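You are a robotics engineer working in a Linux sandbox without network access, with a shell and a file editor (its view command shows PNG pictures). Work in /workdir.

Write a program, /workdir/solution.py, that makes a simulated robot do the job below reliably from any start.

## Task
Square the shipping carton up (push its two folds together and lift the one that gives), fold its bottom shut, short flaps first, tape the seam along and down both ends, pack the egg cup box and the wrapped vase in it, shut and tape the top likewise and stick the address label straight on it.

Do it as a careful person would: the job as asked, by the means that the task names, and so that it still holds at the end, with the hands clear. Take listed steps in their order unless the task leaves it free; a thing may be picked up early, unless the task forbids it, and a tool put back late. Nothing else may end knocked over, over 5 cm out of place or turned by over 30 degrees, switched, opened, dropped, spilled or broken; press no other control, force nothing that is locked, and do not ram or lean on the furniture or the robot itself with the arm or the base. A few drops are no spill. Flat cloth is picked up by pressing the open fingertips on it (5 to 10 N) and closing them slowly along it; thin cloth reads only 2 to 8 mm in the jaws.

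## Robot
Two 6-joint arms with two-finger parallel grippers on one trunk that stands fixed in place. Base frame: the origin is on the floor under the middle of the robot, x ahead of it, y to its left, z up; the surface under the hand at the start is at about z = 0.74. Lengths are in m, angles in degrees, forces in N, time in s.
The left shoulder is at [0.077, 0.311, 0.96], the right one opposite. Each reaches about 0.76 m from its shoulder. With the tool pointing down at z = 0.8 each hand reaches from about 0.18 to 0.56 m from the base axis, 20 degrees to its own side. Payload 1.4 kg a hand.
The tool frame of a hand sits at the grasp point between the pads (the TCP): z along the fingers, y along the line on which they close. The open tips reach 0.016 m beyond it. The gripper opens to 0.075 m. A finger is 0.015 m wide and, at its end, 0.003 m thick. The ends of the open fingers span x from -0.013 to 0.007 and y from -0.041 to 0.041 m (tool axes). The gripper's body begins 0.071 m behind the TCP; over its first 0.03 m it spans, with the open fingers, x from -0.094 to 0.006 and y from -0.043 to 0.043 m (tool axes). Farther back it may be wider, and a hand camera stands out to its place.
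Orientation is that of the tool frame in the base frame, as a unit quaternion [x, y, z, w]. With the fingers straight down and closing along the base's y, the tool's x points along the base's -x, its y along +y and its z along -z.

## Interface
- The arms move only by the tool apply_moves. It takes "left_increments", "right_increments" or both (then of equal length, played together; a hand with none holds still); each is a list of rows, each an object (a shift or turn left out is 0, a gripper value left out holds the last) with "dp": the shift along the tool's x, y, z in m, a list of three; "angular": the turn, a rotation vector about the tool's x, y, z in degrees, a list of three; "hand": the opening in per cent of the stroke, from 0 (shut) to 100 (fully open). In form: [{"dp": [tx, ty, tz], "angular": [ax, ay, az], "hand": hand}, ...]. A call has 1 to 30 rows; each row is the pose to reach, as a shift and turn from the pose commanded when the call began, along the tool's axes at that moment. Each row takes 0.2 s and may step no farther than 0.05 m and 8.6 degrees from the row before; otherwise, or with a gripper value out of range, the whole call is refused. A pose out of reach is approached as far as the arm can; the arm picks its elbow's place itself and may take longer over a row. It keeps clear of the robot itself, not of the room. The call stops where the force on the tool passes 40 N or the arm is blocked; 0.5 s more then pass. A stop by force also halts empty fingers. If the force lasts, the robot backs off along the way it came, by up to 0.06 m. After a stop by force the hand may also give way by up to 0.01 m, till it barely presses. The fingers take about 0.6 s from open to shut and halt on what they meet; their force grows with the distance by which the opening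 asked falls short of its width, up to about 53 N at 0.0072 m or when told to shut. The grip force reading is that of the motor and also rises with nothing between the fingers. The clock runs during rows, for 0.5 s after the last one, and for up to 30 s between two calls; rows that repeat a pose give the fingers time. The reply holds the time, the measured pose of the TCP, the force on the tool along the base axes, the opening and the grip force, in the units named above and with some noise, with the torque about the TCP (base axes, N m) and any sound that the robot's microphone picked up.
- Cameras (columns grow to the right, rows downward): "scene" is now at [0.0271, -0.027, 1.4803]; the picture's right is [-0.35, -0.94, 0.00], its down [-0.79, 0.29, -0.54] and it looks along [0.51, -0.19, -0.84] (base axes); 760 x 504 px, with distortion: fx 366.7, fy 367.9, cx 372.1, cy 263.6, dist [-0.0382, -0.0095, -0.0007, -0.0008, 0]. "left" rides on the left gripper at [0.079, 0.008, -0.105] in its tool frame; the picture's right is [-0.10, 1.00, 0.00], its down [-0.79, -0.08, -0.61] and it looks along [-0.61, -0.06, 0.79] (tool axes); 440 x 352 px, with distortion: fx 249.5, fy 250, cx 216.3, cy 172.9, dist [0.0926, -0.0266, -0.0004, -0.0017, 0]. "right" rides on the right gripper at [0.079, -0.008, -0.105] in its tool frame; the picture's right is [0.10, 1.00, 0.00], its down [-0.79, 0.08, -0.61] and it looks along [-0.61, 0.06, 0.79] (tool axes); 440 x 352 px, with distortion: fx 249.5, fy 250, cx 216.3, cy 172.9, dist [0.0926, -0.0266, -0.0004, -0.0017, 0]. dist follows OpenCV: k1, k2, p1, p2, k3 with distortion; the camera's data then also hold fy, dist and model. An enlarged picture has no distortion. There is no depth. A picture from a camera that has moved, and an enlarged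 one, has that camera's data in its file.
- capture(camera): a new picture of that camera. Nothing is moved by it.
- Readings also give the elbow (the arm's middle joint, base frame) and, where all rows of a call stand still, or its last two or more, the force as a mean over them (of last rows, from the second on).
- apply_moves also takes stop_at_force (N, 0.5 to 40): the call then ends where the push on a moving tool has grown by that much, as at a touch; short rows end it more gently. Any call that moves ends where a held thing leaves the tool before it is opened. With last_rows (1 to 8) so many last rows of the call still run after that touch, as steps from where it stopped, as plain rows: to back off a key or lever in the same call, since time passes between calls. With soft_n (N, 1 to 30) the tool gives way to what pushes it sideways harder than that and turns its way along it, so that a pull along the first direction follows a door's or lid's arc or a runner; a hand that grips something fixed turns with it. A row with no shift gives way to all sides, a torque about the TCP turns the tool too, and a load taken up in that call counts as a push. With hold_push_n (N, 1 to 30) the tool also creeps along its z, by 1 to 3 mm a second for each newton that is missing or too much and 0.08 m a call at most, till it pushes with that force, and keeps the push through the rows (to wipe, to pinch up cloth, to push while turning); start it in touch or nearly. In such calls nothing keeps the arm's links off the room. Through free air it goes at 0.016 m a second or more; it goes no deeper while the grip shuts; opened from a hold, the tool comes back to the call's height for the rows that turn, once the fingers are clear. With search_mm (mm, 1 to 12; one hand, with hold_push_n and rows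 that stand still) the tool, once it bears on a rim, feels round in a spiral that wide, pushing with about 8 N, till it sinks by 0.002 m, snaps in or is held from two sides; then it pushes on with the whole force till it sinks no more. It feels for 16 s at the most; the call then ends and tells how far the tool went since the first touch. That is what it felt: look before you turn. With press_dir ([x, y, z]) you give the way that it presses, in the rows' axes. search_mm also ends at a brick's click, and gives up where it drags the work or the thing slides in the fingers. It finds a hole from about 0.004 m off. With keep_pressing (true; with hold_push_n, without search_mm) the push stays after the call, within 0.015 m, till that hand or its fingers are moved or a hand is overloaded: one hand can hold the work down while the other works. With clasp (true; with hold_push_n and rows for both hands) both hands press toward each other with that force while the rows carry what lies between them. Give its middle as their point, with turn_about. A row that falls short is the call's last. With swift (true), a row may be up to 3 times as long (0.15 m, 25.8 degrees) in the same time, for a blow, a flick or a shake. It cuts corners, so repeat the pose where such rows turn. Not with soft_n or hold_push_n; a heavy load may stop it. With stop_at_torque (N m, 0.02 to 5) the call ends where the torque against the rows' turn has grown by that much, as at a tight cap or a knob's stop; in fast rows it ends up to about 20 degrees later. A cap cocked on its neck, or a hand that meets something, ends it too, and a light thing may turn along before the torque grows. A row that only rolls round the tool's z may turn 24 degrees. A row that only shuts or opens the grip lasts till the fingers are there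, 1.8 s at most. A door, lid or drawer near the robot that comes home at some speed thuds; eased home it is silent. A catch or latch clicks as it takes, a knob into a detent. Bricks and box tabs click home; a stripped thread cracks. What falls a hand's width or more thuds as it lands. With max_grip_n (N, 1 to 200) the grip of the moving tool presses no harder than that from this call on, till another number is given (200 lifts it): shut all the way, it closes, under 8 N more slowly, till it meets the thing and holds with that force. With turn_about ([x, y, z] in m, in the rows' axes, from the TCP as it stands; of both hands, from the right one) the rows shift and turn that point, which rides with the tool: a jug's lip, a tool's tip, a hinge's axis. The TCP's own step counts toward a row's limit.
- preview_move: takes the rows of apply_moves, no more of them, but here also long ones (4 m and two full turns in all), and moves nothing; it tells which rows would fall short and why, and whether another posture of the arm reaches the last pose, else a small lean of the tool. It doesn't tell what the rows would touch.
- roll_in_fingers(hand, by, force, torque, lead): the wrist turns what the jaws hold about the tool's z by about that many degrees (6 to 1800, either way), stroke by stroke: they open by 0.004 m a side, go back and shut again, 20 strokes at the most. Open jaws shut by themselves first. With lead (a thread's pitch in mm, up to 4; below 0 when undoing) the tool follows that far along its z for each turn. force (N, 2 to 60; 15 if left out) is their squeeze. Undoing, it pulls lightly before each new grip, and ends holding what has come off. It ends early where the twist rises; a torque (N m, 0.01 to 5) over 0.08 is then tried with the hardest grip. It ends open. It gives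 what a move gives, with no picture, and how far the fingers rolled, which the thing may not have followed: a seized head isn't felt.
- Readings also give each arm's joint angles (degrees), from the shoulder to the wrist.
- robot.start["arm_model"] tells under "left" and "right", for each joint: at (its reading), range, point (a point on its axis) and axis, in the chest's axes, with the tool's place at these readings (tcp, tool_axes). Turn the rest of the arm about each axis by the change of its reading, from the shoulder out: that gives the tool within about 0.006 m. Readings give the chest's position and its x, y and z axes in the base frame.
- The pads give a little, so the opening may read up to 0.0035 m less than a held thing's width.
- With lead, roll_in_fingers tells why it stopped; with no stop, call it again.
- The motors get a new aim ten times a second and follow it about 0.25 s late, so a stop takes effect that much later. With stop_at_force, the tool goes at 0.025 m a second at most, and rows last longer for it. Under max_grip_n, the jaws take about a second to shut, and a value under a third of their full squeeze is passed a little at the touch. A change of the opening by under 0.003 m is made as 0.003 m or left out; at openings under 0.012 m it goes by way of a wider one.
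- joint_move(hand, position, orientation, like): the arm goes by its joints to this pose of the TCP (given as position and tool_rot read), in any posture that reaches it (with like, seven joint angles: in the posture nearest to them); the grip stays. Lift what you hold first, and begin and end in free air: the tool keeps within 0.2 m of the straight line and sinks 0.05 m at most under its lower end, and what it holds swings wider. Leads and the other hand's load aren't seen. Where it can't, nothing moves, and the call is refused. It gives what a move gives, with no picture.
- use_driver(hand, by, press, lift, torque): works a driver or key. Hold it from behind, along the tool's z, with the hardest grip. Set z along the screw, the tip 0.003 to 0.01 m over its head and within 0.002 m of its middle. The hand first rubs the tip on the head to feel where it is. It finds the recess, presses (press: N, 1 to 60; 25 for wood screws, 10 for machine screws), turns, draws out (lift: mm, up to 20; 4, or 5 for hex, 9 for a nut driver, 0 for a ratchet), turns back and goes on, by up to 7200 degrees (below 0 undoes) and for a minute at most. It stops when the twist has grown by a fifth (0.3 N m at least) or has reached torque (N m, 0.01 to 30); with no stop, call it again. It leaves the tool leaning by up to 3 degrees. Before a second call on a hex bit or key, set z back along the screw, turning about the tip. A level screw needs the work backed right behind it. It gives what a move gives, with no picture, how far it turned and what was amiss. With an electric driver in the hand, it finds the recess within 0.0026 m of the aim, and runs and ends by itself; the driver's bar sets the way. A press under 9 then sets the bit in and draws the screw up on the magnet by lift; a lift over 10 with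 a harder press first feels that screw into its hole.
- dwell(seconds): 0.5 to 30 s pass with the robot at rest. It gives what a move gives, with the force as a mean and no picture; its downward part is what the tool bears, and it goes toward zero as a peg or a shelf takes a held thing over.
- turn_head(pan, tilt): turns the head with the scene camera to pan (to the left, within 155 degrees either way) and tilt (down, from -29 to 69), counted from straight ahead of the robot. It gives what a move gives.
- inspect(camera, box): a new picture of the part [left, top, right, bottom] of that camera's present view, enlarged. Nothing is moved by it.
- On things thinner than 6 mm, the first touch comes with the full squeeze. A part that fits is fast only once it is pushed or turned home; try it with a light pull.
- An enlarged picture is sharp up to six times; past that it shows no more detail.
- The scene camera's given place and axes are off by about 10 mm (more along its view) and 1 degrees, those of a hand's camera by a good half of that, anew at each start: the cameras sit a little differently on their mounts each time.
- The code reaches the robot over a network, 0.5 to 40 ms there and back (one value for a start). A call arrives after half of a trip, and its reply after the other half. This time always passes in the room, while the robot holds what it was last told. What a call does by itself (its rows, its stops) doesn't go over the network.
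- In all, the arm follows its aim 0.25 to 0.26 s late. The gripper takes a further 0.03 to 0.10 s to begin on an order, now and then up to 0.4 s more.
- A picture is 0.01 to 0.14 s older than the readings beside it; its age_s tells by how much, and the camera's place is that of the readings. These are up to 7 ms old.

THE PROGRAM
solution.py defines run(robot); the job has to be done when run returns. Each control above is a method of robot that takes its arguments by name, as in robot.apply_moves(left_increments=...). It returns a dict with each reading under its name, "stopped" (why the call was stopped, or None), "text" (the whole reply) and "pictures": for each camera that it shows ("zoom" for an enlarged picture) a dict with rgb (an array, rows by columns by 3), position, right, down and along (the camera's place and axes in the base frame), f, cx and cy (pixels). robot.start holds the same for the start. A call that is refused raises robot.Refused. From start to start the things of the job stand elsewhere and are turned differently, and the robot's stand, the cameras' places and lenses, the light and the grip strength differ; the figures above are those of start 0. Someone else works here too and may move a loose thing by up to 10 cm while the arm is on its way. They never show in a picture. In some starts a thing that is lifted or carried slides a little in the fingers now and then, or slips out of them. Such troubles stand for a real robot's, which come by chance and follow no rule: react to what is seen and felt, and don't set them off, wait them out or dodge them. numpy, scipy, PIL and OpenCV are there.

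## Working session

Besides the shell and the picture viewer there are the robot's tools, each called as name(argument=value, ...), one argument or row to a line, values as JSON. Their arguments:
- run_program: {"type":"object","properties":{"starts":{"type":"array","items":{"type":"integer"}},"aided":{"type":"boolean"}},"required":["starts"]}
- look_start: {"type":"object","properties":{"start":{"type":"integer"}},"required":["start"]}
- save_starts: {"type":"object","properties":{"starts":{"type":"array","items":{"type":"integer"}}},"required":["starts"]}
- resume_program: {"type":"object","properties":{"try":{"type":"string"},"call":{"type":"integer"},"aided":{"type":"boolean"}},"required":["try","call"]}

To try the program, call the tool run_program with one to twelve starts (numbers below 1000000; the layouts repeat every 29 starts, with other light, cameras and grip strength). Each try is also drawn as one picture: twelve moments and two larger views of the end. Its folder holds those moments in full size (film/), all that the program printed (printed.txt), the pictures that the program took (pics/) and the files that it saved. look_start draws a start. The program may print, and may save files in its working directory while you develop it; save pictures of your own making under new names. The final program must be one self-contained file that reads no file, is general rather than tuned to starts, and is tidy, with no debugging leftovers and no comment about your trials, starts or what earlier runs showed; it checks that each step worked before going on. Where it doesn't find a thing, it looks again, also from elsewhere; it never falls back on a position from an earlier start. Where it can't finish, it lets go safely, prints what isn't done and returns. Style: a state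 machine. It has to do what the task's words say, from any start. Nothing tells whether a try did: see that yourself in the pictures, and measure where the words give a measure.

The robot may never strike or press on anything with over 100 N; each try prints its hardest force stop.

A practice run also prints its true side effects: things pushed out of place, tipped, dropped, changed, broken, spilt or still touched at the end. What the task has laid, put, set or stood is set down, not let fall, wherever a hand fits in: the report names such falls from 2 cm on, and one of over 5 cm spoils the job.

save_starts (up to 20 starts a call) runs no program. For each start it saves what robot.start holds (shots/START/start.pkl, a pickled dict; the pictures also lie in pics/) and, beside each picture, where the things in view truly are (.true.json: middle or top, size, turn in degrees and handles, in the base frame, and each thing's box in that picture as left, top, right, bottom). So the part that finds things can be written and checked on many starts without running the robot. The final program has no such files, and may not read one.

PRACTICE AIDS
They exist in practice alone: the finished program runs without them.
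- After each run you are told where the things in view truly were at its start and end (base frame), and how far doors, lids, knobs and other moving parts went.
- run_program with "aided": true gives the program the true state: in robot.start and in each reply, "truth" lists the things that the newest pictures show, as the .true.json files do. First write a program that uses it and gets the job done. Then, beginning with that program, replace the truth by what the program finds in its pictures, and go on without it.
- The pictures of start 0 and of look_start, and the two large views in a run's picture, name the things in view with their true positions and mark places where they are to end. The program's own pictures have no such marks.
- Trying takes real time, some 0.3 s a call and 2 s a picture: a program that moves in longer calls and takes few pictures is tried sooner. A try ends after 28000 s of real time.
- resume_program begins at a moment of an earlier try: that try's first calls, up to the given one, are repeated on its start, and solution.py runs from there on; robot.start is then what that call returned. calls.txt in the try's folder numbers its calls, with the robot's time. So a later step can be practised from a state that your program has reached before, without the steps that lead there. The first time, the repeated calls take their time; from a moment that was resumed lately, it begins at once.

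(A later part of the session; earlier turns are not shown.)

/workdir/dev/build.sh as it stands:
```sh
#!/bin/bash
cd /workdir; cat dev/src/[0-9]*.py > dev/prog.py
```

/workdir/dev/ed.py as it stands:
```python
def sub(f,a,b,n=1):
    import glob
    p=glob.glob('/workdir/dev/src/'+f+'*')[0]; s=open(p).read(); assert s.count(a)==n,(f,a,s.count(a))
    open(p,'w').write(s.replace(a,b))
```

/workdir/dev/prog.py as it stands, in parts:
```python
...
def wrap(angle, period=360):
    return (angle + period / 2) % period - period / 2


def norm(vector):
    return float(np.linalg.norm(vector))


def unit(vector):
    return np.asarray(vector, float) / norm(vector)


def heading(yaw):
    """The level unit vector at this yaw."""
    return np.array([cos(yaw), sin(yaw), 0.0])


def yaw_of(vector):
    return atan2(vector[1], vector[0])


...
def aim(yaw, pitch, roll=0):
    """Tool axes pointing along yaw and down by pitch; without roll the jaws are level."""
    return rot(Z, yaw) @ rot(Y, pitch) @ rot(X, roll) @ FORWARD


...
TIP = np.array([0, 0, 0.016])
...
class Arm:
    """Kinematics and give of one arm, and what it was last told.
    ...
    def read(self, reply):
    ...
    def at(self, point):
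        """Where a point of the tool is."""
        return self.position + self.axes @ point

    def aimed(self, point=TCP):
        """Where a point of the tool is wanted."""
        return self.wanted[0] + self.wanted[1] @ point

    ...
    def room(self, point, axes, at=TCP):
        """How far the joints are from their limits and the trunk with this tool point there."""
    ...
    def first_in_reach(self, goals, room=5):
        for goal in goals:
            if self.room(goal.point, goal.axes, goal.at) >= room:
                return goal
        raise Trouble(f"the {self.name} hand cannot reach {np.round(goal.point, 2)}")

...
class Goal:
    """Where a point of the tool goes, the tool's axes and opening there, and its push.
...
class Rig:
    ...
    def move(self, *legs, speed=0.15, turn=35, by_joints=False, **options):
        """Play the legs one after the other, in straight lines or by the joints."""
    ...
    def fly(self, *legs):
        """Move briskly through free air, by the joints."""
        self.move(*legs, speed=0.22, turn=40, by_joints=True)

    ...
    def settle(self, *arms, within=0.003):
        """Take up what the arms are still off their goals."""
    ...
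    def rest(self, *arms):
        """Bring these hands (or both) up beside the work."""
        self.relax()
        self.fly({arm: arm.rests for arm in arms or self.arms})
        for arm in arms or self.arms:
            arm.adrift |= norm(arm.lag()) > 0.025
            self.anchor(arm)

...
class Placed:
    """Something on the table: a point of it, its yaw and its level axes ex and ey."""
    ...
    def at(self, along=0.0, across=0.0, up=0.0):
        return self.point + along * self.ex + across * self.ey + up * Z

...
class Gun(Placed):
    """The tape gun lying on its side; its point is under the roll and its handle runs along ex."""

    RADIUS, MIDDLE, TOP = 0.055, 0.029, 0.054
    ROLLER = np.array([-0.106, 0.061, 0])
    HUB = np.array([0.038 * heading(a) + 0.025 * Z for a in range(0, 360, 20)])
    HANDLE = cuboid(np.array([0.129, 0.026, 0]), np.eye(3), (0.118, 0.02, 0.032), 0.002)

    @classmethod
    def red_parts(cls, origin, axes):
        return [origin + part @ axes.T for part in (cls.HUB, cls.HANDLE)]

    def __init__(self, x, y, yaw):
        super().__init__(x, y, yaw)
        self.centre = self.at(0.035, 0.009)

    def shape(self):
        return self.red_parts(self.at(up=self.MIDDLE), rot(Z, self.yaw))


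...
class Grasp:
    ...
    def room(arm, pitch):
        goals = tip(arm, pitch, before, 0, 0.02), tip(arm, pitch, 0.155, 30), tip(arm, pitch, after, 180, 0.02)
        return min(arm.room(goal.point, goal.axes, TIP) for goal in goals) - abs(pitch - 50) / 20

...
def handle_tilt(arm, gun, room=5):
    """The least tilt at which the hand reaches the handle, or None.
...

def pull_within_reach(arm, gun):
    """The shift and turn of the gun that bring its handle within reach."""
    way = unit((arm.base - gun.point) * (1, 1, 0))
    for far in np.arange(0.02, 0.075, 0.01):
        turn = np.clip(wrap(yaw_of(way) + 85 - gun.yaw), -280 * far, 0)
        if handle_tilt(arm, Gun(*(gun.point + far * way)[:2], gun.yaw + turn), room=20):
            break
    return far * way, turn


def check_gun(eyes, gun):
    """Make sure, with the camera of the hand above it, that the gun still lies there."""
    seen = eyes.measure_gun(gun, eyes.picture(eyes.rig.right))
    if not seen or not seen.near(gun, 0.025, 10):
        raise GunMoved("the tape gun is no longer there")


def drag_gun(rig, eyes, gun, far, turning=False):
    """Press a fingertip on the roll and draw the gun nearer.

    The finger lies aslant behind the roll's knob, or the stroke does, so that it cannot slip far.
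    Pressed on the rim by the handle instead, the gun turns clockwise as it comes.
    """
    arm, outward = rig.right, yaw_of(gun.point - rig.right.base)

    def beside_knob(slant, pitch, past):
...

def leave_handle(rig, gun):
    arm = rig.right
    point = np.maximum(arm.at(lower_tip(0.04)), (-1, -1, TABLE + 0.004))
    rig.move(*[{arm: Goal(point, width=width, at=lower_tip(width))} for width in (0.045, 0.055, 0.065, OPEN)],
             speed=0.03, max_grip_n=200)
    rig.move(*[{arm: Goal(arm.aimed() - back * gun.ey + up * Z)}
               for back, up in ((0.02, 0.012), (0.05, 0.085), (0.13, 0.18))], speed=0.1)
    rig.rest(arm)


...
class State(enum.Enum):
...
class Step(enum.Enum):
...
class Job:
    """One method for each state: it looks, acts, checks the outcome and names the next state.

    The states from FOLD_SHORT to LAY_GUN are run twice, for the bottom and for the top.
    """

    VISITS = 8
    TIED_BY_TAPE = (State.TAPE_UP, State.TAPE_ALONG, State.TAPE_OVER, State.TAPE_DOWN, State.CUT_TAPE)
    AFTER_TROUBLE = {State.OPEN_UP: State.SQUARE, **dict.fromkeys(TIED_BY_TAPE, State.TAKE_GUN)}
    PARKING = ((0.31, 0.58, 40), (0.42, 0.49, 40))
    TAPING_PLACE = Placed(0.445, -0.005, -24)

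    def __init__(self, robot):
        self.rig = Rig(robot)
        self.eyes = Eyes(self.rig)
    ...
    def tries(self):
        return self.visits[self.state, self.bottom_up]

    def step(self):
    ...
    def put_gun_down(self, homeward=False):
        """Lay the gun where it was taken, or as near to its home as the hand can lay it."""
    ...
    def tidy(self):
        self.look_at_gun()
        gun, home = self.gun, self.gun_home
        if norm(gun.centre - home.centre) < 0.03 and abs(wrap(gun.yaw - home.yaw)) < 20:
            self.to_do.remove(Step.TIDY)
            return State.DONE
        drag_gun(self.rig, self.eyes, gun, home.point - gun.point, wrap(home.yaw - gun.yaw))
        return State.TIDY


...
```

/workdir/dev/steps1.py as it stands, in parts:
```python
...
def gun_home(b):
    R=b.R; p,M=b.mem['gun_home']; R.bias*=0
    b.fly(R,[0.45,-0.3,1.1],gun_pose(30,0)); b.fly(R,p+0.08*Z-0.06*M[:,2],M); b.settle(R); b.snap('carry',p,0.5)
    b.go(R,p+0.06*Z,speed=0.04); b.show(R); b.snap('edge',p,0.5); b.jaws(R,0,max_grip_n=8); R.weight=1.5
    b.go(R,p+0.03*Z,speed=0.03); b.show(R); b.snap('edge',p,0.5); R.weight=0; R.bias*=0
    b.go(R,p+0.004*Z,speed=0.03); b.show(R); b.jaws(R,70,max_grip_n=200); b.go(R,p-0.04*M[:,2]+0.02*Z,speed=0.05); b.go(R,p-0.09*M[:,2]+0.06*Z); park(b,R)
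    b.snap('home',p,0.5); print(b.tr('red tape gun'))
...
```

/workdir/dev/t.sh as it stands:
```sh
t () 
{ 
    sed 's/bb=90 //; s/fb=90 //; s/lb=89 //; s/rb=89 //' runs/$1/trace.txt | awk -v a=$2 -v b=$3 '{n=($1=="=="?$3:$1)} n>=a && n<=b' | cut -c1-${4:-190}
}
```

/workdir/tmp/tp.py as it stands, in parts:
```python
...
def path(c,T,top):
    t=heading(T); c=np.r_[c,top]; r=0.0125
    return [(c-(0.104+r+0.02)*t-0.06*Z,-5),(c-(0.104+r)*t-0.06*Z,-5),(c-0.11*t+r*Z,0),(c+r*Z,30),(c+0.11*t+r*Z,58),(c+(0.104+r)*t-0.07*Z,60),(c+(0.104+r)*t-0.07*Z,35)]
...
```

View /workdir/tmp/c.png

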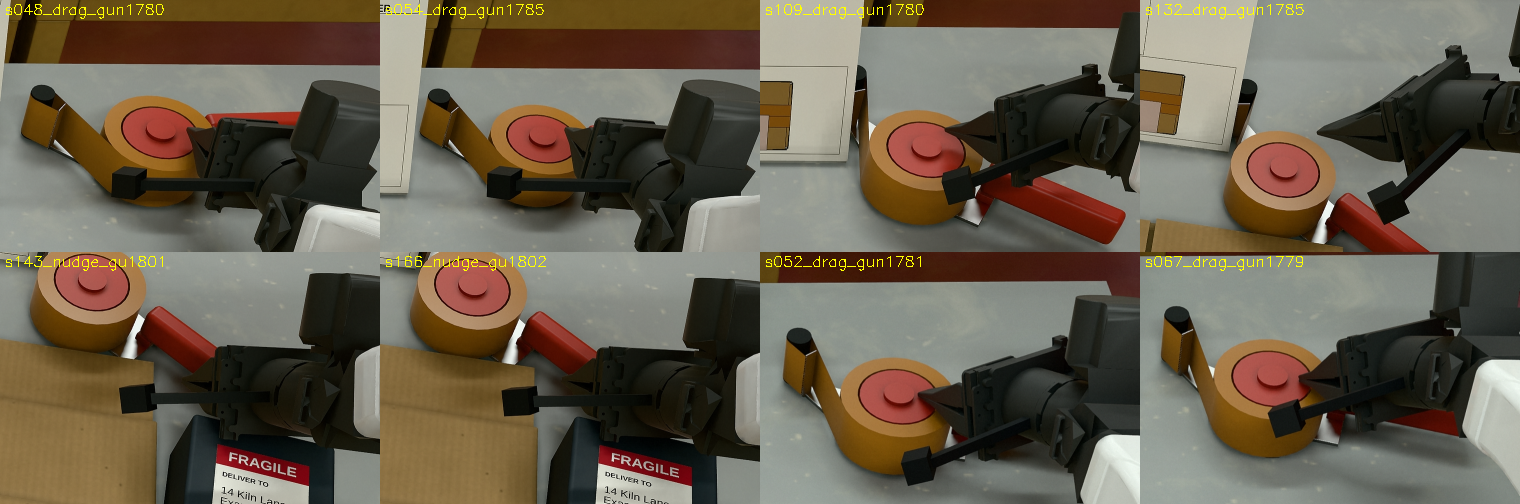

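```bash
cd /workdir; cat > tmp/e1.py <<'EOF'
import sys,re; sys.path.insert(0,'dev')
from ed import sub
p='dev/src/70_tape.py'; s=open(p).read()
a=s.index('def pull_within_reach'); b=s.index('def check_gun')
s=s[:a]+'''def pull_within_reach(arm, gun):
    """How far to draw the gun in and to turn it, in one stroke, to bring its handle within reach."""
    outward = yaw_of(gun.point - arm.base)
    for far in np.arange(0.02, 0.065, 0.01):
        turn = np.clip(wrap(outward - 97 - gun.yaw), -280 * far, 100 * far)
        if handle_tilt(arm, Gun(*(gun.point - far * heading(outward))[:2], gun.yaw + turn), room=20):
            break
    return far, turn


'''+s[b:]
a=s.index('def drag_gun'); b=s.index('def leave_handle')
s=s[:a]+'''def drag_gun(rig, eyes, gun, far, turn):
    """Press a fingertip on the roll and draw the gun nearer; pressed off its middle, it turns as it comes.

    A fingertip that gets no farther than the roll's knob would slip, so it is drawn aslant against the knob.
    """
    arm = rig.right
    roll = Placed(*gun.point[:2], yaw_of(gun.point - arm.base))
    across = np.clip((gun.at(*Gun.WEIGHT) - roll.point) @ roll.ey + turn / (12000 * far), -0.038, -0.01)
    spots = [(0.028, across), (0.02, min(across, -0.023)), (0.011, -0.024), (0.005, -0.024), (0, -0.024)]
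    goal = arm.first_in_reach([Goal(roll.at(*spot, Gun.TOP), aim(roll.yaw, pitch, 90), at=TIP)
                               for spot in spots for pitch in range(50, 19, -5)], room=2)
    aslant = (goal.point - roll.point) @ roll.ex < 0.015
    way = -heading(roll.yaw - 40 * aslant)
    seat = 0.011 * roll.ey if aslant else 0.008 * way

    def tip(shift, up=0.0, press=0.0, pull=0.0):
        return {arm: Goal(goal.point + shift + up * (Z - roll.ex / 2), goal.axes, 0, pull * way - press * Z, TIP)}

    rig.fly(tip(0, 0.08))
    check_gun(eyes, gun)
    rig.move(tip(0, 0.025), speed=0.08)
    rig.settle(arm)
    rig.move(tip(0), tip(0, 0, 3), speed=0.04)
    end = seat + far * way
    rig.move(tip(seat, 0, 6, 2), tip(seat + 0.1 * far * way, 0, 7, 3.5), tip(end, 0, 7, 3.5),
             tip(end + 0.005 * way, 0, 3), speed=0.04)
    rig.move(tip(end), tip(end, 0.08), speed=0.08)
    rig.rest(arm)


def nudge_gun(rig, eyes, gun, shift, turn):
    """Push the gun away with a fingertip: on the side of its roll, or on its handle to turn it."""
    arm = rig.right
    if turn > 20:
        way, far, spot = gun.ey, np.radians(turn) * 0.11, gun.at(0.13, 0.016, 0.032)
    else:
        roll = Placed(*gun.point[:2], yaw_of(shift))
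        across = (gun.at(*Gun.WEIGHT) - roll.point) @ roll.ey + np.clip(0.006 - turn / 1500, -0.005, 0.025)
        way, far = roll.ex, min(norm(shift), 0.07)
        spot = roll.at(-np.sqrt(Gun.RADIUS ** 2 - across ** 2), across, 0.04)

    def tip(*alongs, up=0.0, push=0.0):
        return {arm: arm.first_in_reach([Goal(spot + along * way + up * Z, aim(yaw_of(spot - arm.base), pitch, 90),
                                              0, push * way, TIP)
                                         for along in alongs for pitch in range(60, 24, -5)], room=8)}

    rig.fly(tip(-0.04, up=0.09))
    check_gun(eyes, gun)
    rig.move(tip(-0.022), speed=0.08)
    rig.settle(arm)
    rig.move(tip(0), tip(0.005, push=1.5), tip(*np.linspace(far, 0, 6), push=1.5), speed=0.04)
    rig.move({arm: Goal(arm.aimed() - 0.02 * way)}, {arm: Goal(arm.aimed() - 0.05 * way + 0.09 * Z)}, speed=0.08)
    rig.rest(arm)


'''+s[b:]
open(p,'w').write(s)
sub('45','''    ROLLER = np.array([-0.106, 0.061, 0])''','''    WEIGHT, ROLLER = (0.017, 0.009), np.array([-0.106, 0.061, 0])''')
sub('90','''        gun, home = self.gun, self.gun_home
        if norm(gun.centre - home.centre) < 0.03 and abs(wrap(gun.yaw - home.yaw)) < 20:
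            self.to_do.remove(Step.TIDY)
            return State.DONE
        drag_gun(self.rig, self.eyes, gun, home.point - gun.point, wrap(home.yaw - gun.yaw))
        return State.TIDY''','''        shift, turn = self.gun_home.centre - self.gun.centre, wrap(self.gun_home.yaw - self.gun.yaw)
        if norm(shift) < 0.03 and abs(turn) <= 20:
            self.to_do.remove(Step.TIDY)
            return State.DONE
        if turn < -20 or turn <= 20 and shift @ unit(self.gun.point - self.rig.right.base) < -0.01:
            drag_gun(self.rig, self.eyes, self.gun, 0.03, turn)
        else:
            nudge_gun(self.rig, self.eyes, self.gun, shift, turn)
        return State.TIDY''')
sub('90','VISITS = 8','VISITS = 10')
EOF
python3 tmp/e1.py; sh dev/build.sh; cat dev/comp.py; grep -n "class Placed" -A28 dev/src/45_things.py; python3 - <<'EOF'
import sys; sys.path.insert(0,'/workdir/dev')
from prog import *
a=Arm('right')
for r in (0.6,0.62,0.65,0.68,0.7,0.72,0.735,0.75,0.76):
    print(r,[ (p,round(a.room(a.base*(1,1,0)+[r,0,0.78],aim(0,p,90),TIP))) for p in range(60,19,-5) if a.room(a.base*(1,1,0)+[r,0,0.78],aim(0,p,90),TIP)>0][:4])
EOF
```

```text
line=[]
def until(*names):
    while job.state.name not in names:
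        if job.tries()>=7: raise RuntimeError('stuck '+job.state.name)
        name=job.state.name; print('==',name,px.n,file=tr); line.append(f'{name}@{px.n}'); job.step(); snap(name,None,0.7)
try:
    until('FOLD_SHORT')
    job.state=State.TAKE_GUN; until('SET_GUN'); sw=[round(job.held.values[2])]
    job.put_gun_down(homeward=True)
    job.state=State.TIDY; until('DONE')
    print('==','LABEL',px.n,file=tr)
    for _ in range(2):
        try:
            rig.aside(rig.right); label=eyes.find_label(); rig.rest(rig.right); roll=peel_label(rig,eyes,label); break
        except Trouble as e: print(e); rig.ease(); rig.withdraw()
    rig.fly({rig.right: Goal([0.3,-0.2,1.06],aim(70,0,roll),at=TIP)})
    h=eyes.label_in_hand(rig.right,roll); print('swing',sw,'label',h and np.round(h.values,3)); snap('label',rig.right.position,0.35)
finally:
    print(' '.join(line),px.n); px.turn_head(pan=150,tilt=-20); px.capture(camera='scene')
12:class Placed:
13-    """Something on the table: a point of it, its yaw and its level axes ex and ey."""
14-
15-    def __init__(self, x, y, yaw):
16-        self.point, self.yaw = np.array([x, y, TABLE]), yaw
17-        self.ex, self.ey = heading(yaw), heading(yaw + 90)
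18-
19-    def at(self, along=0.0, across=0.0, up=0.0):
20-        return self.point + along * self.ex + across * self.ey + up * Z
21-
22-    def toward(self, other, part):
23-        """The place this part of the way to another one."""
24-        point = self.point + part * (other.point - self.point)
25-        return Placed(*point[:2], self.yaw + part * wrap(other.yaw - self.yaw))
26-
27-    def near(self, other, shift, turn):
28-        return norm(other.point - self.point) < shift and abs(wrap(other.yaw - self.yaw)) < turn
29-
30-
31-class Tube(Placed):
32-    """The carton lying on its front wall, flat or opened by `angle`.
33-
34-    Its point is the middle of the fold that stays on the table; ex runs over the front wall to
35-    the other fold and the bottom flaps lie toward -ey.
36-    """
37-
38-    def __init__(self, x, y, yaw, angle=2):
39-        super().__init__(x, y, yaw)
40-        self.angle = angle
0.6 [(60, 32), (55, 32), (50, 32), (45, 32)]
0.62 [(60, 32), (55, 32), (50, 32), (45, 32)]
0.65 [(60, 11), (55, 27), (50, 32), (45, 31)]
0.68 [(50, 19), (45, 31), (40, 31), (35, 31)]
0.7 [(45, 16), (40, 27), (35, 31), (30, 30)]
0.72 [(40, 11), (35, 22), (30, 29), (25, 30)]
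0.735 [(35, 9), (30, 19), (25, 25), (20, 28)]
0.75 [(30, 2), (25, 12), (20, 17)]
0.76 [(20, 7)]
```

```bash
cd /workdir; python3 - <<'EOF'
import sys; sys.path.insert(0,'dev')
from ed import sub
sub('70','turn / (12000 * far)','turn / (7000 * far)')
EOF
sh dev/build.sh; sed -i 's/Goal(\[0.3,-0.2,1.06\]/Goal([0.3,0.02,1.04]/' dev/comp.py
cat > dev/drag.py <<'EOF'
job.step()
def until(*names):
    while job.state.name not in names:
        if job.tries()>=9: raise RuntimeError('stuck '+job.state.name)
        name=job.state.name; print('==',name,px.n,file=tr); job.step(); t=T['red tape gun']; print(name,px.n,t['centre'][:2],t['yaw'])
try:
    job.state=State.TAKE_GUN; until('SET_GUN'); print(np.round(job.held.values,3))
    job.put_gun_down(homeward=True)
    job.state=State.TIDY; until('DONE')
finally: px.turn_head(pan=150,tilt=-20); px.capture(camera='scene')
EOF
echo '{"snap":{"nudge_gun":["hand",0.4,"red tape gun"]},"script":"drag.py"}' > dev/cfg.json
```

```text
(no output)
```

run_program(
  starts=[20,14,26,22],
  aided=true,
)

```text
start 20: the program ran to its end; ended at 275 s after 199 calls; force stops 0; side effects: none; picture: runs/127_start20/film.png
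truly, at the start (base frame, m): egg cup box middle [0.542, 0.18, 0.763], turned -159.0 degrees; shipping carton inside top [0.429, -0.027, 0.813], turned -101.0 degrees; wrapped vase middle [0.675, 0.145, 0.762], turned -114.0 degrees; address label middle [0.356, -0.326, 0.815], turned -106.0 degrees; shipping carton back bottom flap middle [0.362, -0.157, 0.751], turned to 0.0 degrees (shut 90.0, open 0.0); label feeder middle [0.381, -0.333, 0.777], turned -106.0 degrees; shipping carton back wall middle [0.45, -0.173, 0.751], turned to 178.0 degrees (shut 90.0, open 0.0); shipping carton front bottom flap middle [0.388, -0.019, 0.742], turned to 0.0 degrees (shut 90.0, open 0.0); shipping carton left bottom flap middle [0.398, 0.009, 0.748], turned to 0.0 degrees (shut 90.0, open 0.0); shipping carton back top flap middle [0.537, -0.19, 0.751], turned to 0.0 degrees (shut 90.0, open 0.0); shipping carton left wall middle [0.481, -0.006, 0.748], turned to 2.0 degrees (shut 90.0, open 0.0); shipping carton front top flap middle [0.563, -0.052, 0.742], turned to 0.0 degrees (shut 90.0, open 0.0); shipping carton left top flap middle [0.565, -0.022, 0.748], turned to 0.0 degrees (shut 90.0, open 0.0)
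truly, at the end (base frame, m): egg cup box middle [0.542, 0.18, 0.763], turned -159.0 degrees; wrapped vase middle [0.675, 0.145, 0.762], turned -114.0 degrees; address label middle [0.356, -0.326, 0.815], turned -106.0 degrees; label feeder middle [0.381, -0.333, 0.777], turned -106.0 degrees; shipping carton back bottom flap middle [0.362, -0.157, 0.751], turned to 0.0 degrees (shut 90.0, open 0.0); shipping carton back wall middle [0.45, -0.173, 0.751], turned to 178.0 degrees (shut 90.0, open 0.0); shipping carton right top flap middle [0.527, -0.219, 0.744], turned to -0.0 degrees (shut 90.0, open 0.0); shipping carton back top flap middle [0.537, -0.19, 0.751], turned to 0.0 degrees (shut 90.0, open 0.0)
truly, parts that move: shipping carton back bottom flap turns from 90 (shut) to 0 (open) degrees: 0 at the start, 0 to 0 on the way, 0 at the end; shipping carton back wall turns from 90 (shut) to 0 (open) degrees: 178 at the start, 178 to 178 on the way, 178 at the end; shipping carton front bottom flap turns from 90 (shut) to 0 (open) degrees: 0 at the start, 0 to 0 on the way, 0 at the end; shipping carton left bottom flap turns from 90 (shut) to 0 (open) degrees: 0 at the start, 0 to 0 on the way, 0 at the end; shipping carton back top flap turns from 90 (shut) to 0 (open) degrees: 0 at the start, 0 to 0 on the way, 0 at the end; shipping carton left wall turns from 90 (shut) to 0 (open) degrees: 2 at the start, 2 to 2 on the way, 2 at the end; shipping carton front top flap turns from 90 (shut) to 0 (open) degrees: 0 at the start, 0 to 0 on the way, 0 at the end; shipping carton left top flap turns from 90 (shut) to 0 (open) degrees: 0 at the start, 0 to 0 on the way, 0 at the end
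TAKE_GUN 49 [0.8, -0.381] 87.0
TAKE_GUN 61 [0.759, -0.339] 76.0
TAKE_GUN 75 [0.692, -0.334] 70.0
TAKE_GUN 94 [0.455, -0.288] -154.0
[ 0.093 -0.011  4.357]
TIDY 125 [0.785, -0.349] 119.0
TIDY 138 [0.772, -0.348] 116.0
TIDY 151 [0.752, -0.345] 112.0
TIDY 172 [0.781, -0.376] 108.0
TIDY 193 [0.815, -0.411] 104.0
TIDY 197 [0.815, -0.411] 104.0

start 14: the program ran to its end; ended at 209 s after 147 calls; force stops 0; side effects: none; picture: runs/127_start14/film.png
truly, at the start (base frame, m): egg cup box middle [0.427, 0.344, 0.763], turned -148.0 degrees; shipping carton inside top [0.408, 0.143, 0.813], turned -129.0 degrees; wrapped vase middle [0.58, 0.31, 0.762], turned -15.0 degrees; address label middle [0.432, -0.286, 0.815], turned -58.0 degrees; shipping carton right wall middle [0.337, -0.019, 0.744], turned to 2.0 degrees (shut 90.0, open 0.0); shipping carton back wall middle [0.356, 0.005, 0.751], turned to 178.0 degrees (shut 90.0, open 0.0); shipping carton right bottom flap middle [0.271, 0.035, 0.744], turned to -0.0 degrees (shut 90.0, open 0.0); shipping carton back bottom flap middle [0.287, 0.061, 0.751], turned to 0.0 degrees (shut 90.0, open 0.0); shipping carton left bottom flap middle [0.398, 0.19, 0.748], turned to 0.0 degrees (shut 90.0, open 0.0); shipping carton front bottom flap middle [0.376, 0.169, 0.742], turned to 0.0 degrees (shut 90.0, open 0.0); shipping carton back top flap middle [0.425, -0.052, 0.751], turned to 0.0 degrees (shut 90.0, open 0.0); shipping carton left wall middle [0.464, 0.136, 0.748], turned to 2.0 degrees (shut 90.0, open 0.0); shipping carton front top flap middle [0.513, 0.057, 0.742], turned to 0.0 degrees (shut 90.0, open 0.0); label feeder middle [0.455, -0.273, 0.777], turned -58.0 degrees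; shipping carton left top flap middle [0.529, 0.082, 0.748], turned to 0.0 degrees (shut 90.0, open 0.0)
truly, at the end (base frame, m): egg cup box middle [0.427, 0.344, 0.763], turned -148.0 degrees; wrapped vase middle [0.58, 0.31, 0.762], turned -15.0 degrees; address label middle [0.432, -0.286, 0.815], turned -58.0 degrees; label feeder middle [0.455, -0.273, 0.777], turned -58.0 degrees; shipping carton right top flap middle [0.403, -0.073, 0.744], turned to -0.0 degrees (shut 90.0, open 0.0); shipping carton back top flap middle [0.425, -0.052, 0.751], turned to 0.0 degrees (shut 90.0, open 0.0); shipping carton back wall middle [0.356, 0.005, 0.751], turned to 178.0 degrees (shut 90.0, open 0.0)
truly, parts that move: shipping carton right wall turns from 90 (shut) to 0 (open) degrees: 2 at the start, 2 to 2 on the way, 2 at the end; shipping carton back wall turns from 90 (shut) to 0 (open) degrees: 178 at the start, 178 to 178 on the way, 178 at the end; shipping carton right bottom flap turns from 90 (shut) to 0 (open) degrees: -0 at the start, -0 to -0 on the way, -0 at the end; shipping carton back bottom flap turns from 90 (shut) to 0 (open) degrees: 0 at the start, 0 to 0 on the way, 0 at the end; shipping carton left bottom flap turns from 90 (shut) to 0 (open) degrees: 0 at the start, 0 to 0 on the way, 0 at the end; shipping carton front bottom flap turns from 90 (shut) to 0 (open) degrees: 0 at the start, 0 to 0 on the way, 0 at the end; shipping carton back top flap turns from 90 (shut) to 0 (open) degrees: 0 at the start, 0 to 0 on the way, 0 at the end; shipping carton left wall turns from 90 (shut) to 0 (open) degrees: 2 at the start, 2 to 2 on the way, 2 at the end
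TAKE_GUN 51 [0.785, -0.291] 111.0
TAKE_GUN 63 [0.765, -0.295] 102.0
TAKE_GUN 75 [0.711, -0.293] 83.0
TAKE_GUN 93 [0.461, -0.29] -153.0
[ 0.093 -0.014  4.278]
TIDY 120 [0.753, -0.29] 107.0
TIDY 141 [0.803, -0.292] 103.0
TIDY 145 [0.803, -0.292] 103.0

start 26: the program ran to its end; ended at 185 s after 130 calls; force stops 2, the hardest at 40 N; side effects: none; picture: runs/127_start26/film.png
truly, at the start (base frame, m): shipping carton middle [0.5, 0.148, 0.742], turned -67.0 degrees; egg cup box middle [0.506, 0.341, 0.763], turned 75.0 degrees; shipping carton inside top [0.457, 0.13, 0.813], turned -67.0 degrees; wrapped vase middle [0.688, 0.342, 0.762], turned -55.0 degrees; address label middle [0.489, -0.226, 0.815], turned -92.0 degrees; shipping carton left bottom flap middle [0.41, 0.143, 0.748], turned to 0.0 degrees (shut 90.0, open 0.0); shipping carton left wall middle [0.489, 0.176, 0.748], turned to 2.0 degrees (shut 90.0, open 0.0); shipping carton front bottom flap middle [0.419, 0.113, 0.742], turned to 0.0 degrees (shut 90.0, open 0.0); shipping carton back bottom flap middle [0.473, -0.016, 0.751], turned to 0.0 degrees (shut 90.0, open 0.0); shipping carton left top flap middle [0.567, 0.209, 0.748], turned to 0.0 degrees (shut 90.0, open 0.0); shipping carton right bottom flap middle [0.488, -0.042, 0.744], turned to -0.0 degrees (shut 90.0, open 0.0); shipping carton front top flap middle [0.582, 0.182, 0.742], turned to 0.0 degrees (shut 90.0, open 0.0); label feeder middle [0.515, -0.227, 0.777], turned -92.0 degrees; shipping carton back wall middle [0.555, 0.019, 0.751], turned to 178.0 degrees (shut 90.0, open 0.0); shipping carton back top flap middle [0.637, 0.054, 0.751], turned to 0.0 degrees (shut 90.0, open 0.0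)
truly, at the end (base frame, m): shipping carton middle [0.5, 0.148, 0.742], turned -67.0 degrees; egg cup box middle [0.506, 0.341, 0.763], turned 75.0 degrees; wrapped vase middle [0.688, 0.342, 0.762], turned -55.0 degrees; address label middle [0.489, -0.226, 0.815], turned -92.0 degrees; label feeder middle [0.515, -0.227, 0.777], turned -92.0 degrees; shipping carton left bottom flap middle [0.41, 0.143, 0.748], turned to 0.0 degrees (shut 90.0, open 0.0); shipping carton left wall middle [0.489, 0.176, 0.748], turned to 2.0 degrees (shut 90.0, open 0.0); shipping carton front bottom flap middle [0.419, 0.113, 0.742], turned to 0.0 degrees (shut 90.0, open 0.0); shipping carton left top flap middle [0.567, 0.209, 0.748], turned to 0.0 degrees (shut 90.0, open 0.0); shipping carton front top flap middle [0.582, 0.182, 0.742], turned to 0.0 degrees (shut 90.0, open 0.0); shipping carton right bottom flap middle [0.488, -0.042, 0.744], turned to -0.0 degrees (shut 90.0, open 0.0); shipping carton back bottom flap middle [0.473, -0.016, 0.751], turned to 0.0 degrees (shut 90.0, open 0.0)
truly, parts that move: shipping carton left bottom flap turns from 90 (shut) to 0 (open) degrees: 0 at the start, 0 to 0 on the way, 0 at the end; shipping carton left wall turns from 90 (shut) to 0 (open) degrees: 2 at the start, 2 to 2 on the way, 2 at the end; shipping carton front bottom flap turns from 90 (shut) to 0 (open) degrees: 0 at the start, 0 to 0 on the way, 0 at the end; shipping carton back bottom flap turns from 90 (shut) to 0 (open) degrees: 0 at the start, 0 to 0 on the way, 0 at the end; shipping carton left top flap turns from 90 (shut) to 0 (open) degrees: 0 at the start, 0 to 0 on the way, 0 at the end; shipping carton right bottom flap turns from 90 (shut)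 to 0 (open) degrees: -0 at the start, -0 to -0 on the way, -0 at the end; shipping carton front top flap turns from 90 (shut) to 0 (open) degrees: 0 at the start, 0 to 0 on the way, 0 at the end; shipping carton back wall turns from 90 (shut) to 0 (open) degrees: 178 at the start, 178 to 178 on the way, 178 at the end
TAKE_GUN 48 [0.724, -0.255] 77.0
Trouble while trying to take the tape gun: the move was stopped: stopped in row 2 (right hand): the force on the tool passed its limit at 40 N (the readings are from after the stop); the commanded pose is now the measured one.
TAKE_GUN 70 [0.724, -0.255] 77.0
Trouble while trying to take the tape gun: the move was stopped: stopped in row 6 (right hand): the force on the tool passed its limit at 40 N (the readings are from after the stop); the commanded pose is now the measured one.
TAKE_GUN 91 [0.722, -0.255] 75.0
TAKE_GUN 110 [0.457, -0.292] -140.0
[ 0.1    0.007 -5.95 ]
TIDY 128 [0.763, -0.244] 77.0

start 22: the program ran to its end; ended at 186 s after 135 calls; force stops 0; side effects: none; picture: runs/127_start22/film.png
truly, at the start (base frame, m): shipping carton middle [0.437, -0.061, 0.742], turned 23.0 degrees; egg cup box middle [0.514, 0.186, 0.763], turned -20.0 degrees; shipping carton inside top [0.456, -0.105, 0.813], turned 23.0 degrees; wrapped vase middle [0.637, 0.316, 0.762], turned -45.0 degrees; address label middle [0.481, -0.292, 0.815], turned -92.0 degrees; shipping carton left wall middle [0.41, -0.073, 0.748], turned to 2.0 degrees (shut 90.0, open 0.0); shipping carton left bottom flap middle [0.443, -0.151, 0.748], turned to 0.0 degrees (shut 90.0, open 0.0); shipping carton left top flap middle [0.377, 0.006, 0.748], turned to 0.0 degrees (shut 90.0, open 0.0); shipping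 carton front bottom flap middle [0.472, -0.143, 0.742], turned to 0.0 degrees (shut 90.0, open 0.0); shipping carton front top flap middle [0.403, 0.021, 0.742], turned to 0.0 degrees (shut 90.0, open 0.0); label feeder middle [0.507, -0.293, 0.777], turned -92.0 degrees; shipping carton back top flap middle [0.532, 0.075, 0.751], turned to 0.0 degrees (shut 90.0, open 0.0); shipping carton back wall middle [0.567, -0.007, 0.751], turned to 178.0 degrees (shut 90.0, open 0.0); shipping carton back bottom flap middle [0.601, -0.089, 0.751], turned to 0.0 degrees (shut 90.0, open 0.0)
truly, at the end (base frame, m): shipping carton middle [0.437, -0.061, 0.742], turned 23.0 degrees; egg cup box middle [0.514, 0.186, 0.763], turned -20.0 degrees; shipping carton inside top [0.456, -0.105, 0.813], turned 23.0 degrees; wrapped vase middle [0.637, 0.316, 0.762], turned -45.0 degrees; address label middle [0.481, -0.292, 0.815], turned -92.0 degrees; label feeder middle [0.507, -0.293, 0.777], turned -92.0 degrees; shipping carton left bottom flap middle [0.443, -0.151, 0.748], turned to 0.0 degrees (shut 90.0, open 0.0); shipping carton front bottom flap middle [0.472, -0.143, 0.742], turned to 0.0 degrees (shut 90.0, open 0.0); shipping carton left wall middle [0.41, -0.073, 0.748], turned to 2.0 degrees (shut 90.0, open 0.0); shipping carton left top flap middle [0.377, 0.006, 0.748], turned to 0.0 degrees (shut 90.0, open 0.0)
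truly, parts that move: shipping carton left wall turns from 90 (shut) to 0 (open) degrees: 2 at the start, 2 to 2 on the way, 2 at the end; shipping carton left bottom flap turns from 90 (shut) to 0 (open) degrees: 0 at the start, 0 to 0 on the way, 0 at the end; shipping carton left top flap turns from 90 (shut) to 0 (open) degrees: 0 at the start, 0 to 0 on the way, 0 at the end; shipping carton front bottom flap turns from 90 (shut) to 0 (open) degrees: 0 at the start, 0 to 0 on the way, 0 at the end; shipping carton front top flap turns from 90 (shut) to 0 (open) degrees: 0 at the start, 0 to 0 on the way, 0 at the end; shipping carton back top flap turns from 90 (shut) to 0 (open) degrees: 0 at the start, 0 to 0 on the way, 0 at the end; shipping carton back wall turns from 90 (shut) to 0 (open) degrees: 178 at the start, 178 to 178 on the way, 178 at the end; shipping carton back bottom flap turns from 90 (shut) to 0 (open) degrees: 0 at the start, 0 to 0 on the way, 0 at the end
TAKE_GUN 48 [0.729, -0.347] 77.0
TAKE_GUN 59 [0.663, -0.34] 78.0
TAKE_GUN 78 [0.456, -0.292] -135.0
[ 0.093 -0.016  5.653]
TIDY 108 [0.758, -0.358] 90.0
TIDY 129 [0.789, -0.358] 87.0
TIDY 133 [0.789, -0.358] 87.0
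```

```bash
cd /workdir; . dev/t.sh; t 127_start26 48 110 170; echo; t 127_start20 94 126 170
```

```text
48 drag_gun:1782 | r [0.33,-0.36,1.004] d[0,0,4] r1 F[2,0,1] w0.0
== TAKE_GUN 48
49 look_at_gun:2337 | r [0.21,-0.558,0.996] d[0,2,-4] r1 F[0,2,-2] w0.0
51 measure_gun ([0.719, -0.218], -104) err [-5.0, 1.0] -0.9
51 find_gun ([0.719, -0.218], -104) err [-5.0, 1.0] -0.9
52 look_at_gun:2342 | r [0.329,-0.361,1.0] d[-1,-1,0] r1 F[1,-1,1] w0.0
53 lift_gun:1826 | r [0.662,-0.305,0.829] d[-3,-2,-3] r1 F[-3,1,-1] w75.0
54 measure_gun ([0.727, -0.204], -105) err [3.0, 15.0] -2.4
55 lift_gun:1828 | r [0.692,-0.309,0.763] d[-2,0,0] r0 F[-4,0,0] w75.0
56 lift_gun:1830 | r [0.705,-0.31,0.751] d[6,1,6] r2 F[-4,1,0] w75.0
57 lift_gun:1830 | r [0.704,-0.31,0.749] d[5,1,4] r1 F[2,-1,1] w75.0
58 lift_gun:1830 | r [0.701,-0.31,0.742] d[-8,3,0] r1 F[-5,1,3] w75.0
59 lift_gun:1830 | r [0.704,-0.312,0.742] d[-5,1,0] r1 F[-7,2,5] w75.0
60 lift_gun:1830 | r [0.731,-0.316,0.764] d[12,-1,23] r3 F[-6,0,8] w75.0
61 lift_gun:1830 | r [0.72,-0.315,0.742] d[1,0,1] r0 F[-7,1,9] w75.0
62 lift_gun:1831 | r [0.733,-0.318,0.746] d[0,1,0] r0 F[2,0,2] w65.9
63 recover:2201 | l [0.212,0.562,1.001] d[0,0,0] r0 F[0,0,-1] w0.0 | r [0.744,-0.32,0.776] d[1,1,5] r0 F[2,0,4] w65.9
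64 recover:2206 | r [0.746,-0.32,0.778] d[4,1,7] r1 F[-1,0,0] w74.9
65 recover:2206 | l [0.207,0.553,1.038] d[0,0,1] r1 F[1,0,-2] w0.0
66 recover:2206 | r [0.728,-0.318,0.802] d[-4,0,-6] r1 F[4,-1,1] w74.9
67 recover:2206 | r [0.72,-0.317,0.886] d[-1,-1,-9] r0 F[0,0,-2] w74.9
68 recover:2206 | l [0.329,0.362,1.001] d[-1,2,1] r1 F[1,2,0] w0.0 | r [0.329,-0.358,1.003] d[-1,2,3] r1 F[1,1,1] w74.9
== TAKE_GUN 70
71 look_at_gun:2337 | r [0.212,-0.56,0.995] d[2,0,-5] r1 F[-1,0,-1] w74.9
73 measure_gun ([0.718, -0.218], -104) err [-5.0, 1.0] -0.6
73 find_gun ([0.718, -0.218], -104) err [-5.0, 1.0] -0.6
74 look_at_gun:2342 | r [0.33,-0.362,1.002] d[0,-2,2] r1 F[1,-1,1] w74.9
75 lift_gun:1826 | r [0.663,-0.305,0.831] d[-2,-2,0] r1 F[-3,0,0] w74.9
76 measure_gun ([0.729, -0.208], -105) err [5.0, 11.0] -1.8
77 lift_gun:1828 | r [0.695,-0.31,0.764] d[0,0,1] r0 F[-4,1,0] w74.9
78 lift_gun:1830 | r [0.697,-0.309,0.747] d[-2,2,2] r1 F[-5,1,1] w74.9
79 lift_gun:1830 | r [0.705,-0.311,0.751] d[5,1,6] r1 F[-2,0,0] w74.9
80 lift_gun:1830 | r [0.708,-0.312,0.743] d[0,2,1] r0 F[-5,0,1] w74.9
81 lift_gun:1830 | r [0.734,-0.315,0.766] d[16,1,25] r4 F[-3,1,4] w74.8
82 lift_gun:1830 | r [0.719,-0.314,0.741] d[1,1,0] r0 F[-1,0,10] w74.7
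83 lift_gun:1831 | r [0.723,-0.317,0.744] d[0,0,0] r0 F[-1,-1,2] w48.2
84 recover:2201 | l [0.329,0.36,1.001] d[0,0,0] r0 F[0,0,0] w0.0 | r [0.733,-0.319,0.769] d[0,0,0] r0 F[-1,0,4] w48.2
85 recover:2206 | r [0.737,-0.32,0.773] d[5,-1,5] r2 F[-2,0,1] w63.1
86 recover:2206 | l [0.318,0.363,1.037] d[0,0,0] r1 F[0,-1,-1] w0.0
87 recover:2206 | r [0.714,-0.317,0.783] d[-8,-1,-23] r3 F[4,-1,0] w63.2
88 recover:2206 | r [0.711,-0.317,0.873] d[-1,-2,-20] r2 F[0,0,-1] w63.2
89 recover:2206 | l [0.33,0.361,0.998] d[0,1,-2] r1 F[0,1,1] w0.0 | r [0.326,-0.357,0.999] d[-4,3,-1] r4 F[1,-1,1] w63.2
== TAKE_GUN 91
92 look_at_gun:2337 | r [0.21,-0.559,0.995] d[0,1,-5] r1 F[-1,1,0] w63.2
94 measure_gun ([0.718, -0.219], -105) err [-5.0, 0.0] -0.1
94 find_gun ([0.718, -0.219], -105) err [-5.0, 0.0] -0.1
95 look_at_gun:2342 | r [0.329,-0.361,1.002] d[-1,-1,2] r1 F[1,0,1] w63.2
96 lift_gun:1826 | r [0.659,-0.304,0.83] d[-3,-2,-1] r1 F[-4,0,-1] w75.0
97 measure_gun ([0.727, -0.207], -106) err [4.0, 12.0] -1.2
98 lift_gun:1828 | r [0.69,-0.309,0.762] d[-2,1,-1] r0 F[-3,1,0] w75.0
99 lift_gun:1830 | r [0.698,-0.311,0.748] d[2,0,3] r1 F[-5,1,0] w75.0
100 lift_gun:1830 | r [0.698,-0.31,0.743] d[2,1,-2] r1 F[1,-1,3] w75.0
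101 lift_gun:1830 | r [0.708,-0.313,0.748] d[2,1,6] r1 F[-5,0,1] w75.0
102 lift_gun:1830 | r [0.705,-0.314,0.743] d[-1,0,1] r0 F[-6,1,4] w75.0
103 lift_gun:1830 | r [0.718,-0.315,0.749] d[2,1,8] r1 F[-4,1,2] w75.0
104 lift_gun:1830 | r [0.715,-0.315,0.742] d[-1,1,1] r0 F[-6,1,2] w75.0
105 lift_gun:1831 | r [0.72,-0.319,0.742] d[4,-2,1] r1 F[-2,0,6] w41.5
106 lift_gun:1833 | r [0.729,-0.321,0.767] d[4,-2,1] r1 F[3,0,4] w35.6
107 lift_gun:1840 | r [0.701,-0.315,0.827] d[0,-3,-9] r1 F[4,0,-5] w21.8
108 lift_gun:1846 | r [0.659,-0.305,0.908] d[2,-4,-8] r1 F[3,0,-4] w21.8
109 lift_gun:1847 | r [0.461,-0.268,1.149] d[1,2,-1] r1 F[2,0,-2] w21.8
110 gun_in_hand False [ 0.1    0.007 -5.95 ]true out 0.103 deep -0.008 swing 9

94 gun_in_hand False [ 0.093 -0.011  4.357]true out 0.096 deep -0.011 swing 4
95 gun_in_hand False [ 0.093 -0.011  4.302]true out 0.096 deep -0.011 swing 4
96 lay_gun:1876 | r [0.655,-0.391,0.905] d[-1,-1,-2] r2 F[-3,1,-4] w21.7
97 lay_gun:1877 | r [0.655,-0.392,0.907] d[-1,-2,0] r1 F[-3,0,-5] w21.7
98 lay_gun:1878 | r [0.681,-0.399,0.84] d[-4,-1,-2] r2 F[-4,1,-3] w21.7
99 lay_gun:1879 | r [0.686,-0.399,0.845] d[1,-1,4] r1 F[-4,0,-4] w21.7
100 lay_gun:1879 | r [0.688,-0.398,0.843] d[3,0,1] r1 F[-4,1,-3] w21.7
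101 lay_gun:1879 | r [0.688,-0.397,0.843] d[2,1,1] r1 F[0,1,-5] w21.7
102 lay_gun:1880 | r [0.685,-0.397,0.821] d[0,1,2] r1 F[0,0,-4] w21.7
103 lay_gun:1883 | r [0.677,-0.398,0.802] d[-8,0,-10] r2 F[0,0,0] w21.7
104 lay_gun:1884 | r [0.677,-0.397,0.802] d[-8,1,-10] r2 F[0,1,-1] w22.1
105 lay_gun:1885 | r [0.719,-0.403,0.774] d[2,4,9] r1 F[-5,1,2] w22.3
106 leave_handle:1813 | r [0.713,-0.401,0.749] d[-3,2,0] r1 F[-5,2,1] w75.0
107 leave_handle:1815 | r [0.608,-0.375,0.966] d[2,-3,1] r1 F[2,0,-1] w75.0
108 leave_handle:1817 | r [0.331,-0.358,1.003] d[1,2,3] r1 F[1,0,0] w75.0
== TIDY 108
109 look_at_gun:2337 | r [0.208,-0.558,0.995] d[-2,2,-5] r1 F[0,0,-2] w75.0
111 measure_gun ([0.695, -0.302], -91) err [1.0, 3.0] 0.6
111 find_gun ([0.695, -0.302], -91) err [1.0, 3.0] 0.6
112 look_at_gun:2342 | r [0.329,-0.36,1.001] d[-1,0,1] r1 F[1,0,0] w75.0
113 nudge_gun:1801 | r [0.604,-0.263,0.864] d[-6,-1,-6] r2 F[-2,0,0] w0.0 :: lw=2 front [0.475, -0.036, 0.742] -101/0 red t [0.702, -0.34, 0.769] 88/0
115 measure_gun ([0.694, -0.301], -93) err [-1.0, 4.0] -1.2
116 nudge_gun:1803 | r [0.62,-0.27,0.776] d[-5,0,-4] r1 F[-3,-1,1] w0.0 :: lw=2 front [0.475, -0.036, 0.742] -101/0 red t [0.702, -0.34, 0.769] 88/0
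118 nudge_gun:1804 | r [0.619,-0.271,0.795] d[2,0,2] r1 F[-3,1,1] w0.0 :: lw=2 front [0.475, -0.036, 0.742] -101/0 red t [0.702, -0.34, 0.769] 88/0
120 nudge_gun:1805 | r [0.709,-0.323,0.788] d[4,-7,8] r2 F[-6,1,0] w0.0 :: lw=2 front [0.475, -0.036, 0.742] -101/0 red t [0.785, -0.349, 0.769] 119/0
122 nudge_gun:1806 | r [0.656,-0.296,0.883] d[3,-5,0] r1 F[4,0,0] w0.0 :: lw=2 front [0.475, -0.036, 0.742] -101/0 red t [0.785, -0.349, 0.769] 119/0
124 nudge_gun:1807 | r [0.33,-0.358,1.003] d[0,2,3] r1 F[1,0,0] w0.0 :: lw=2 front [0.475, -0.036, 0.742] -101/0 red t [0.785, -0.349, 0.769] 119/0
== TIDY 125
126 look_at_gun:2337 | r [0.209,-0.56,0.995] d[-1,0,-5] r1 F[0,1,-1] w0.0
```

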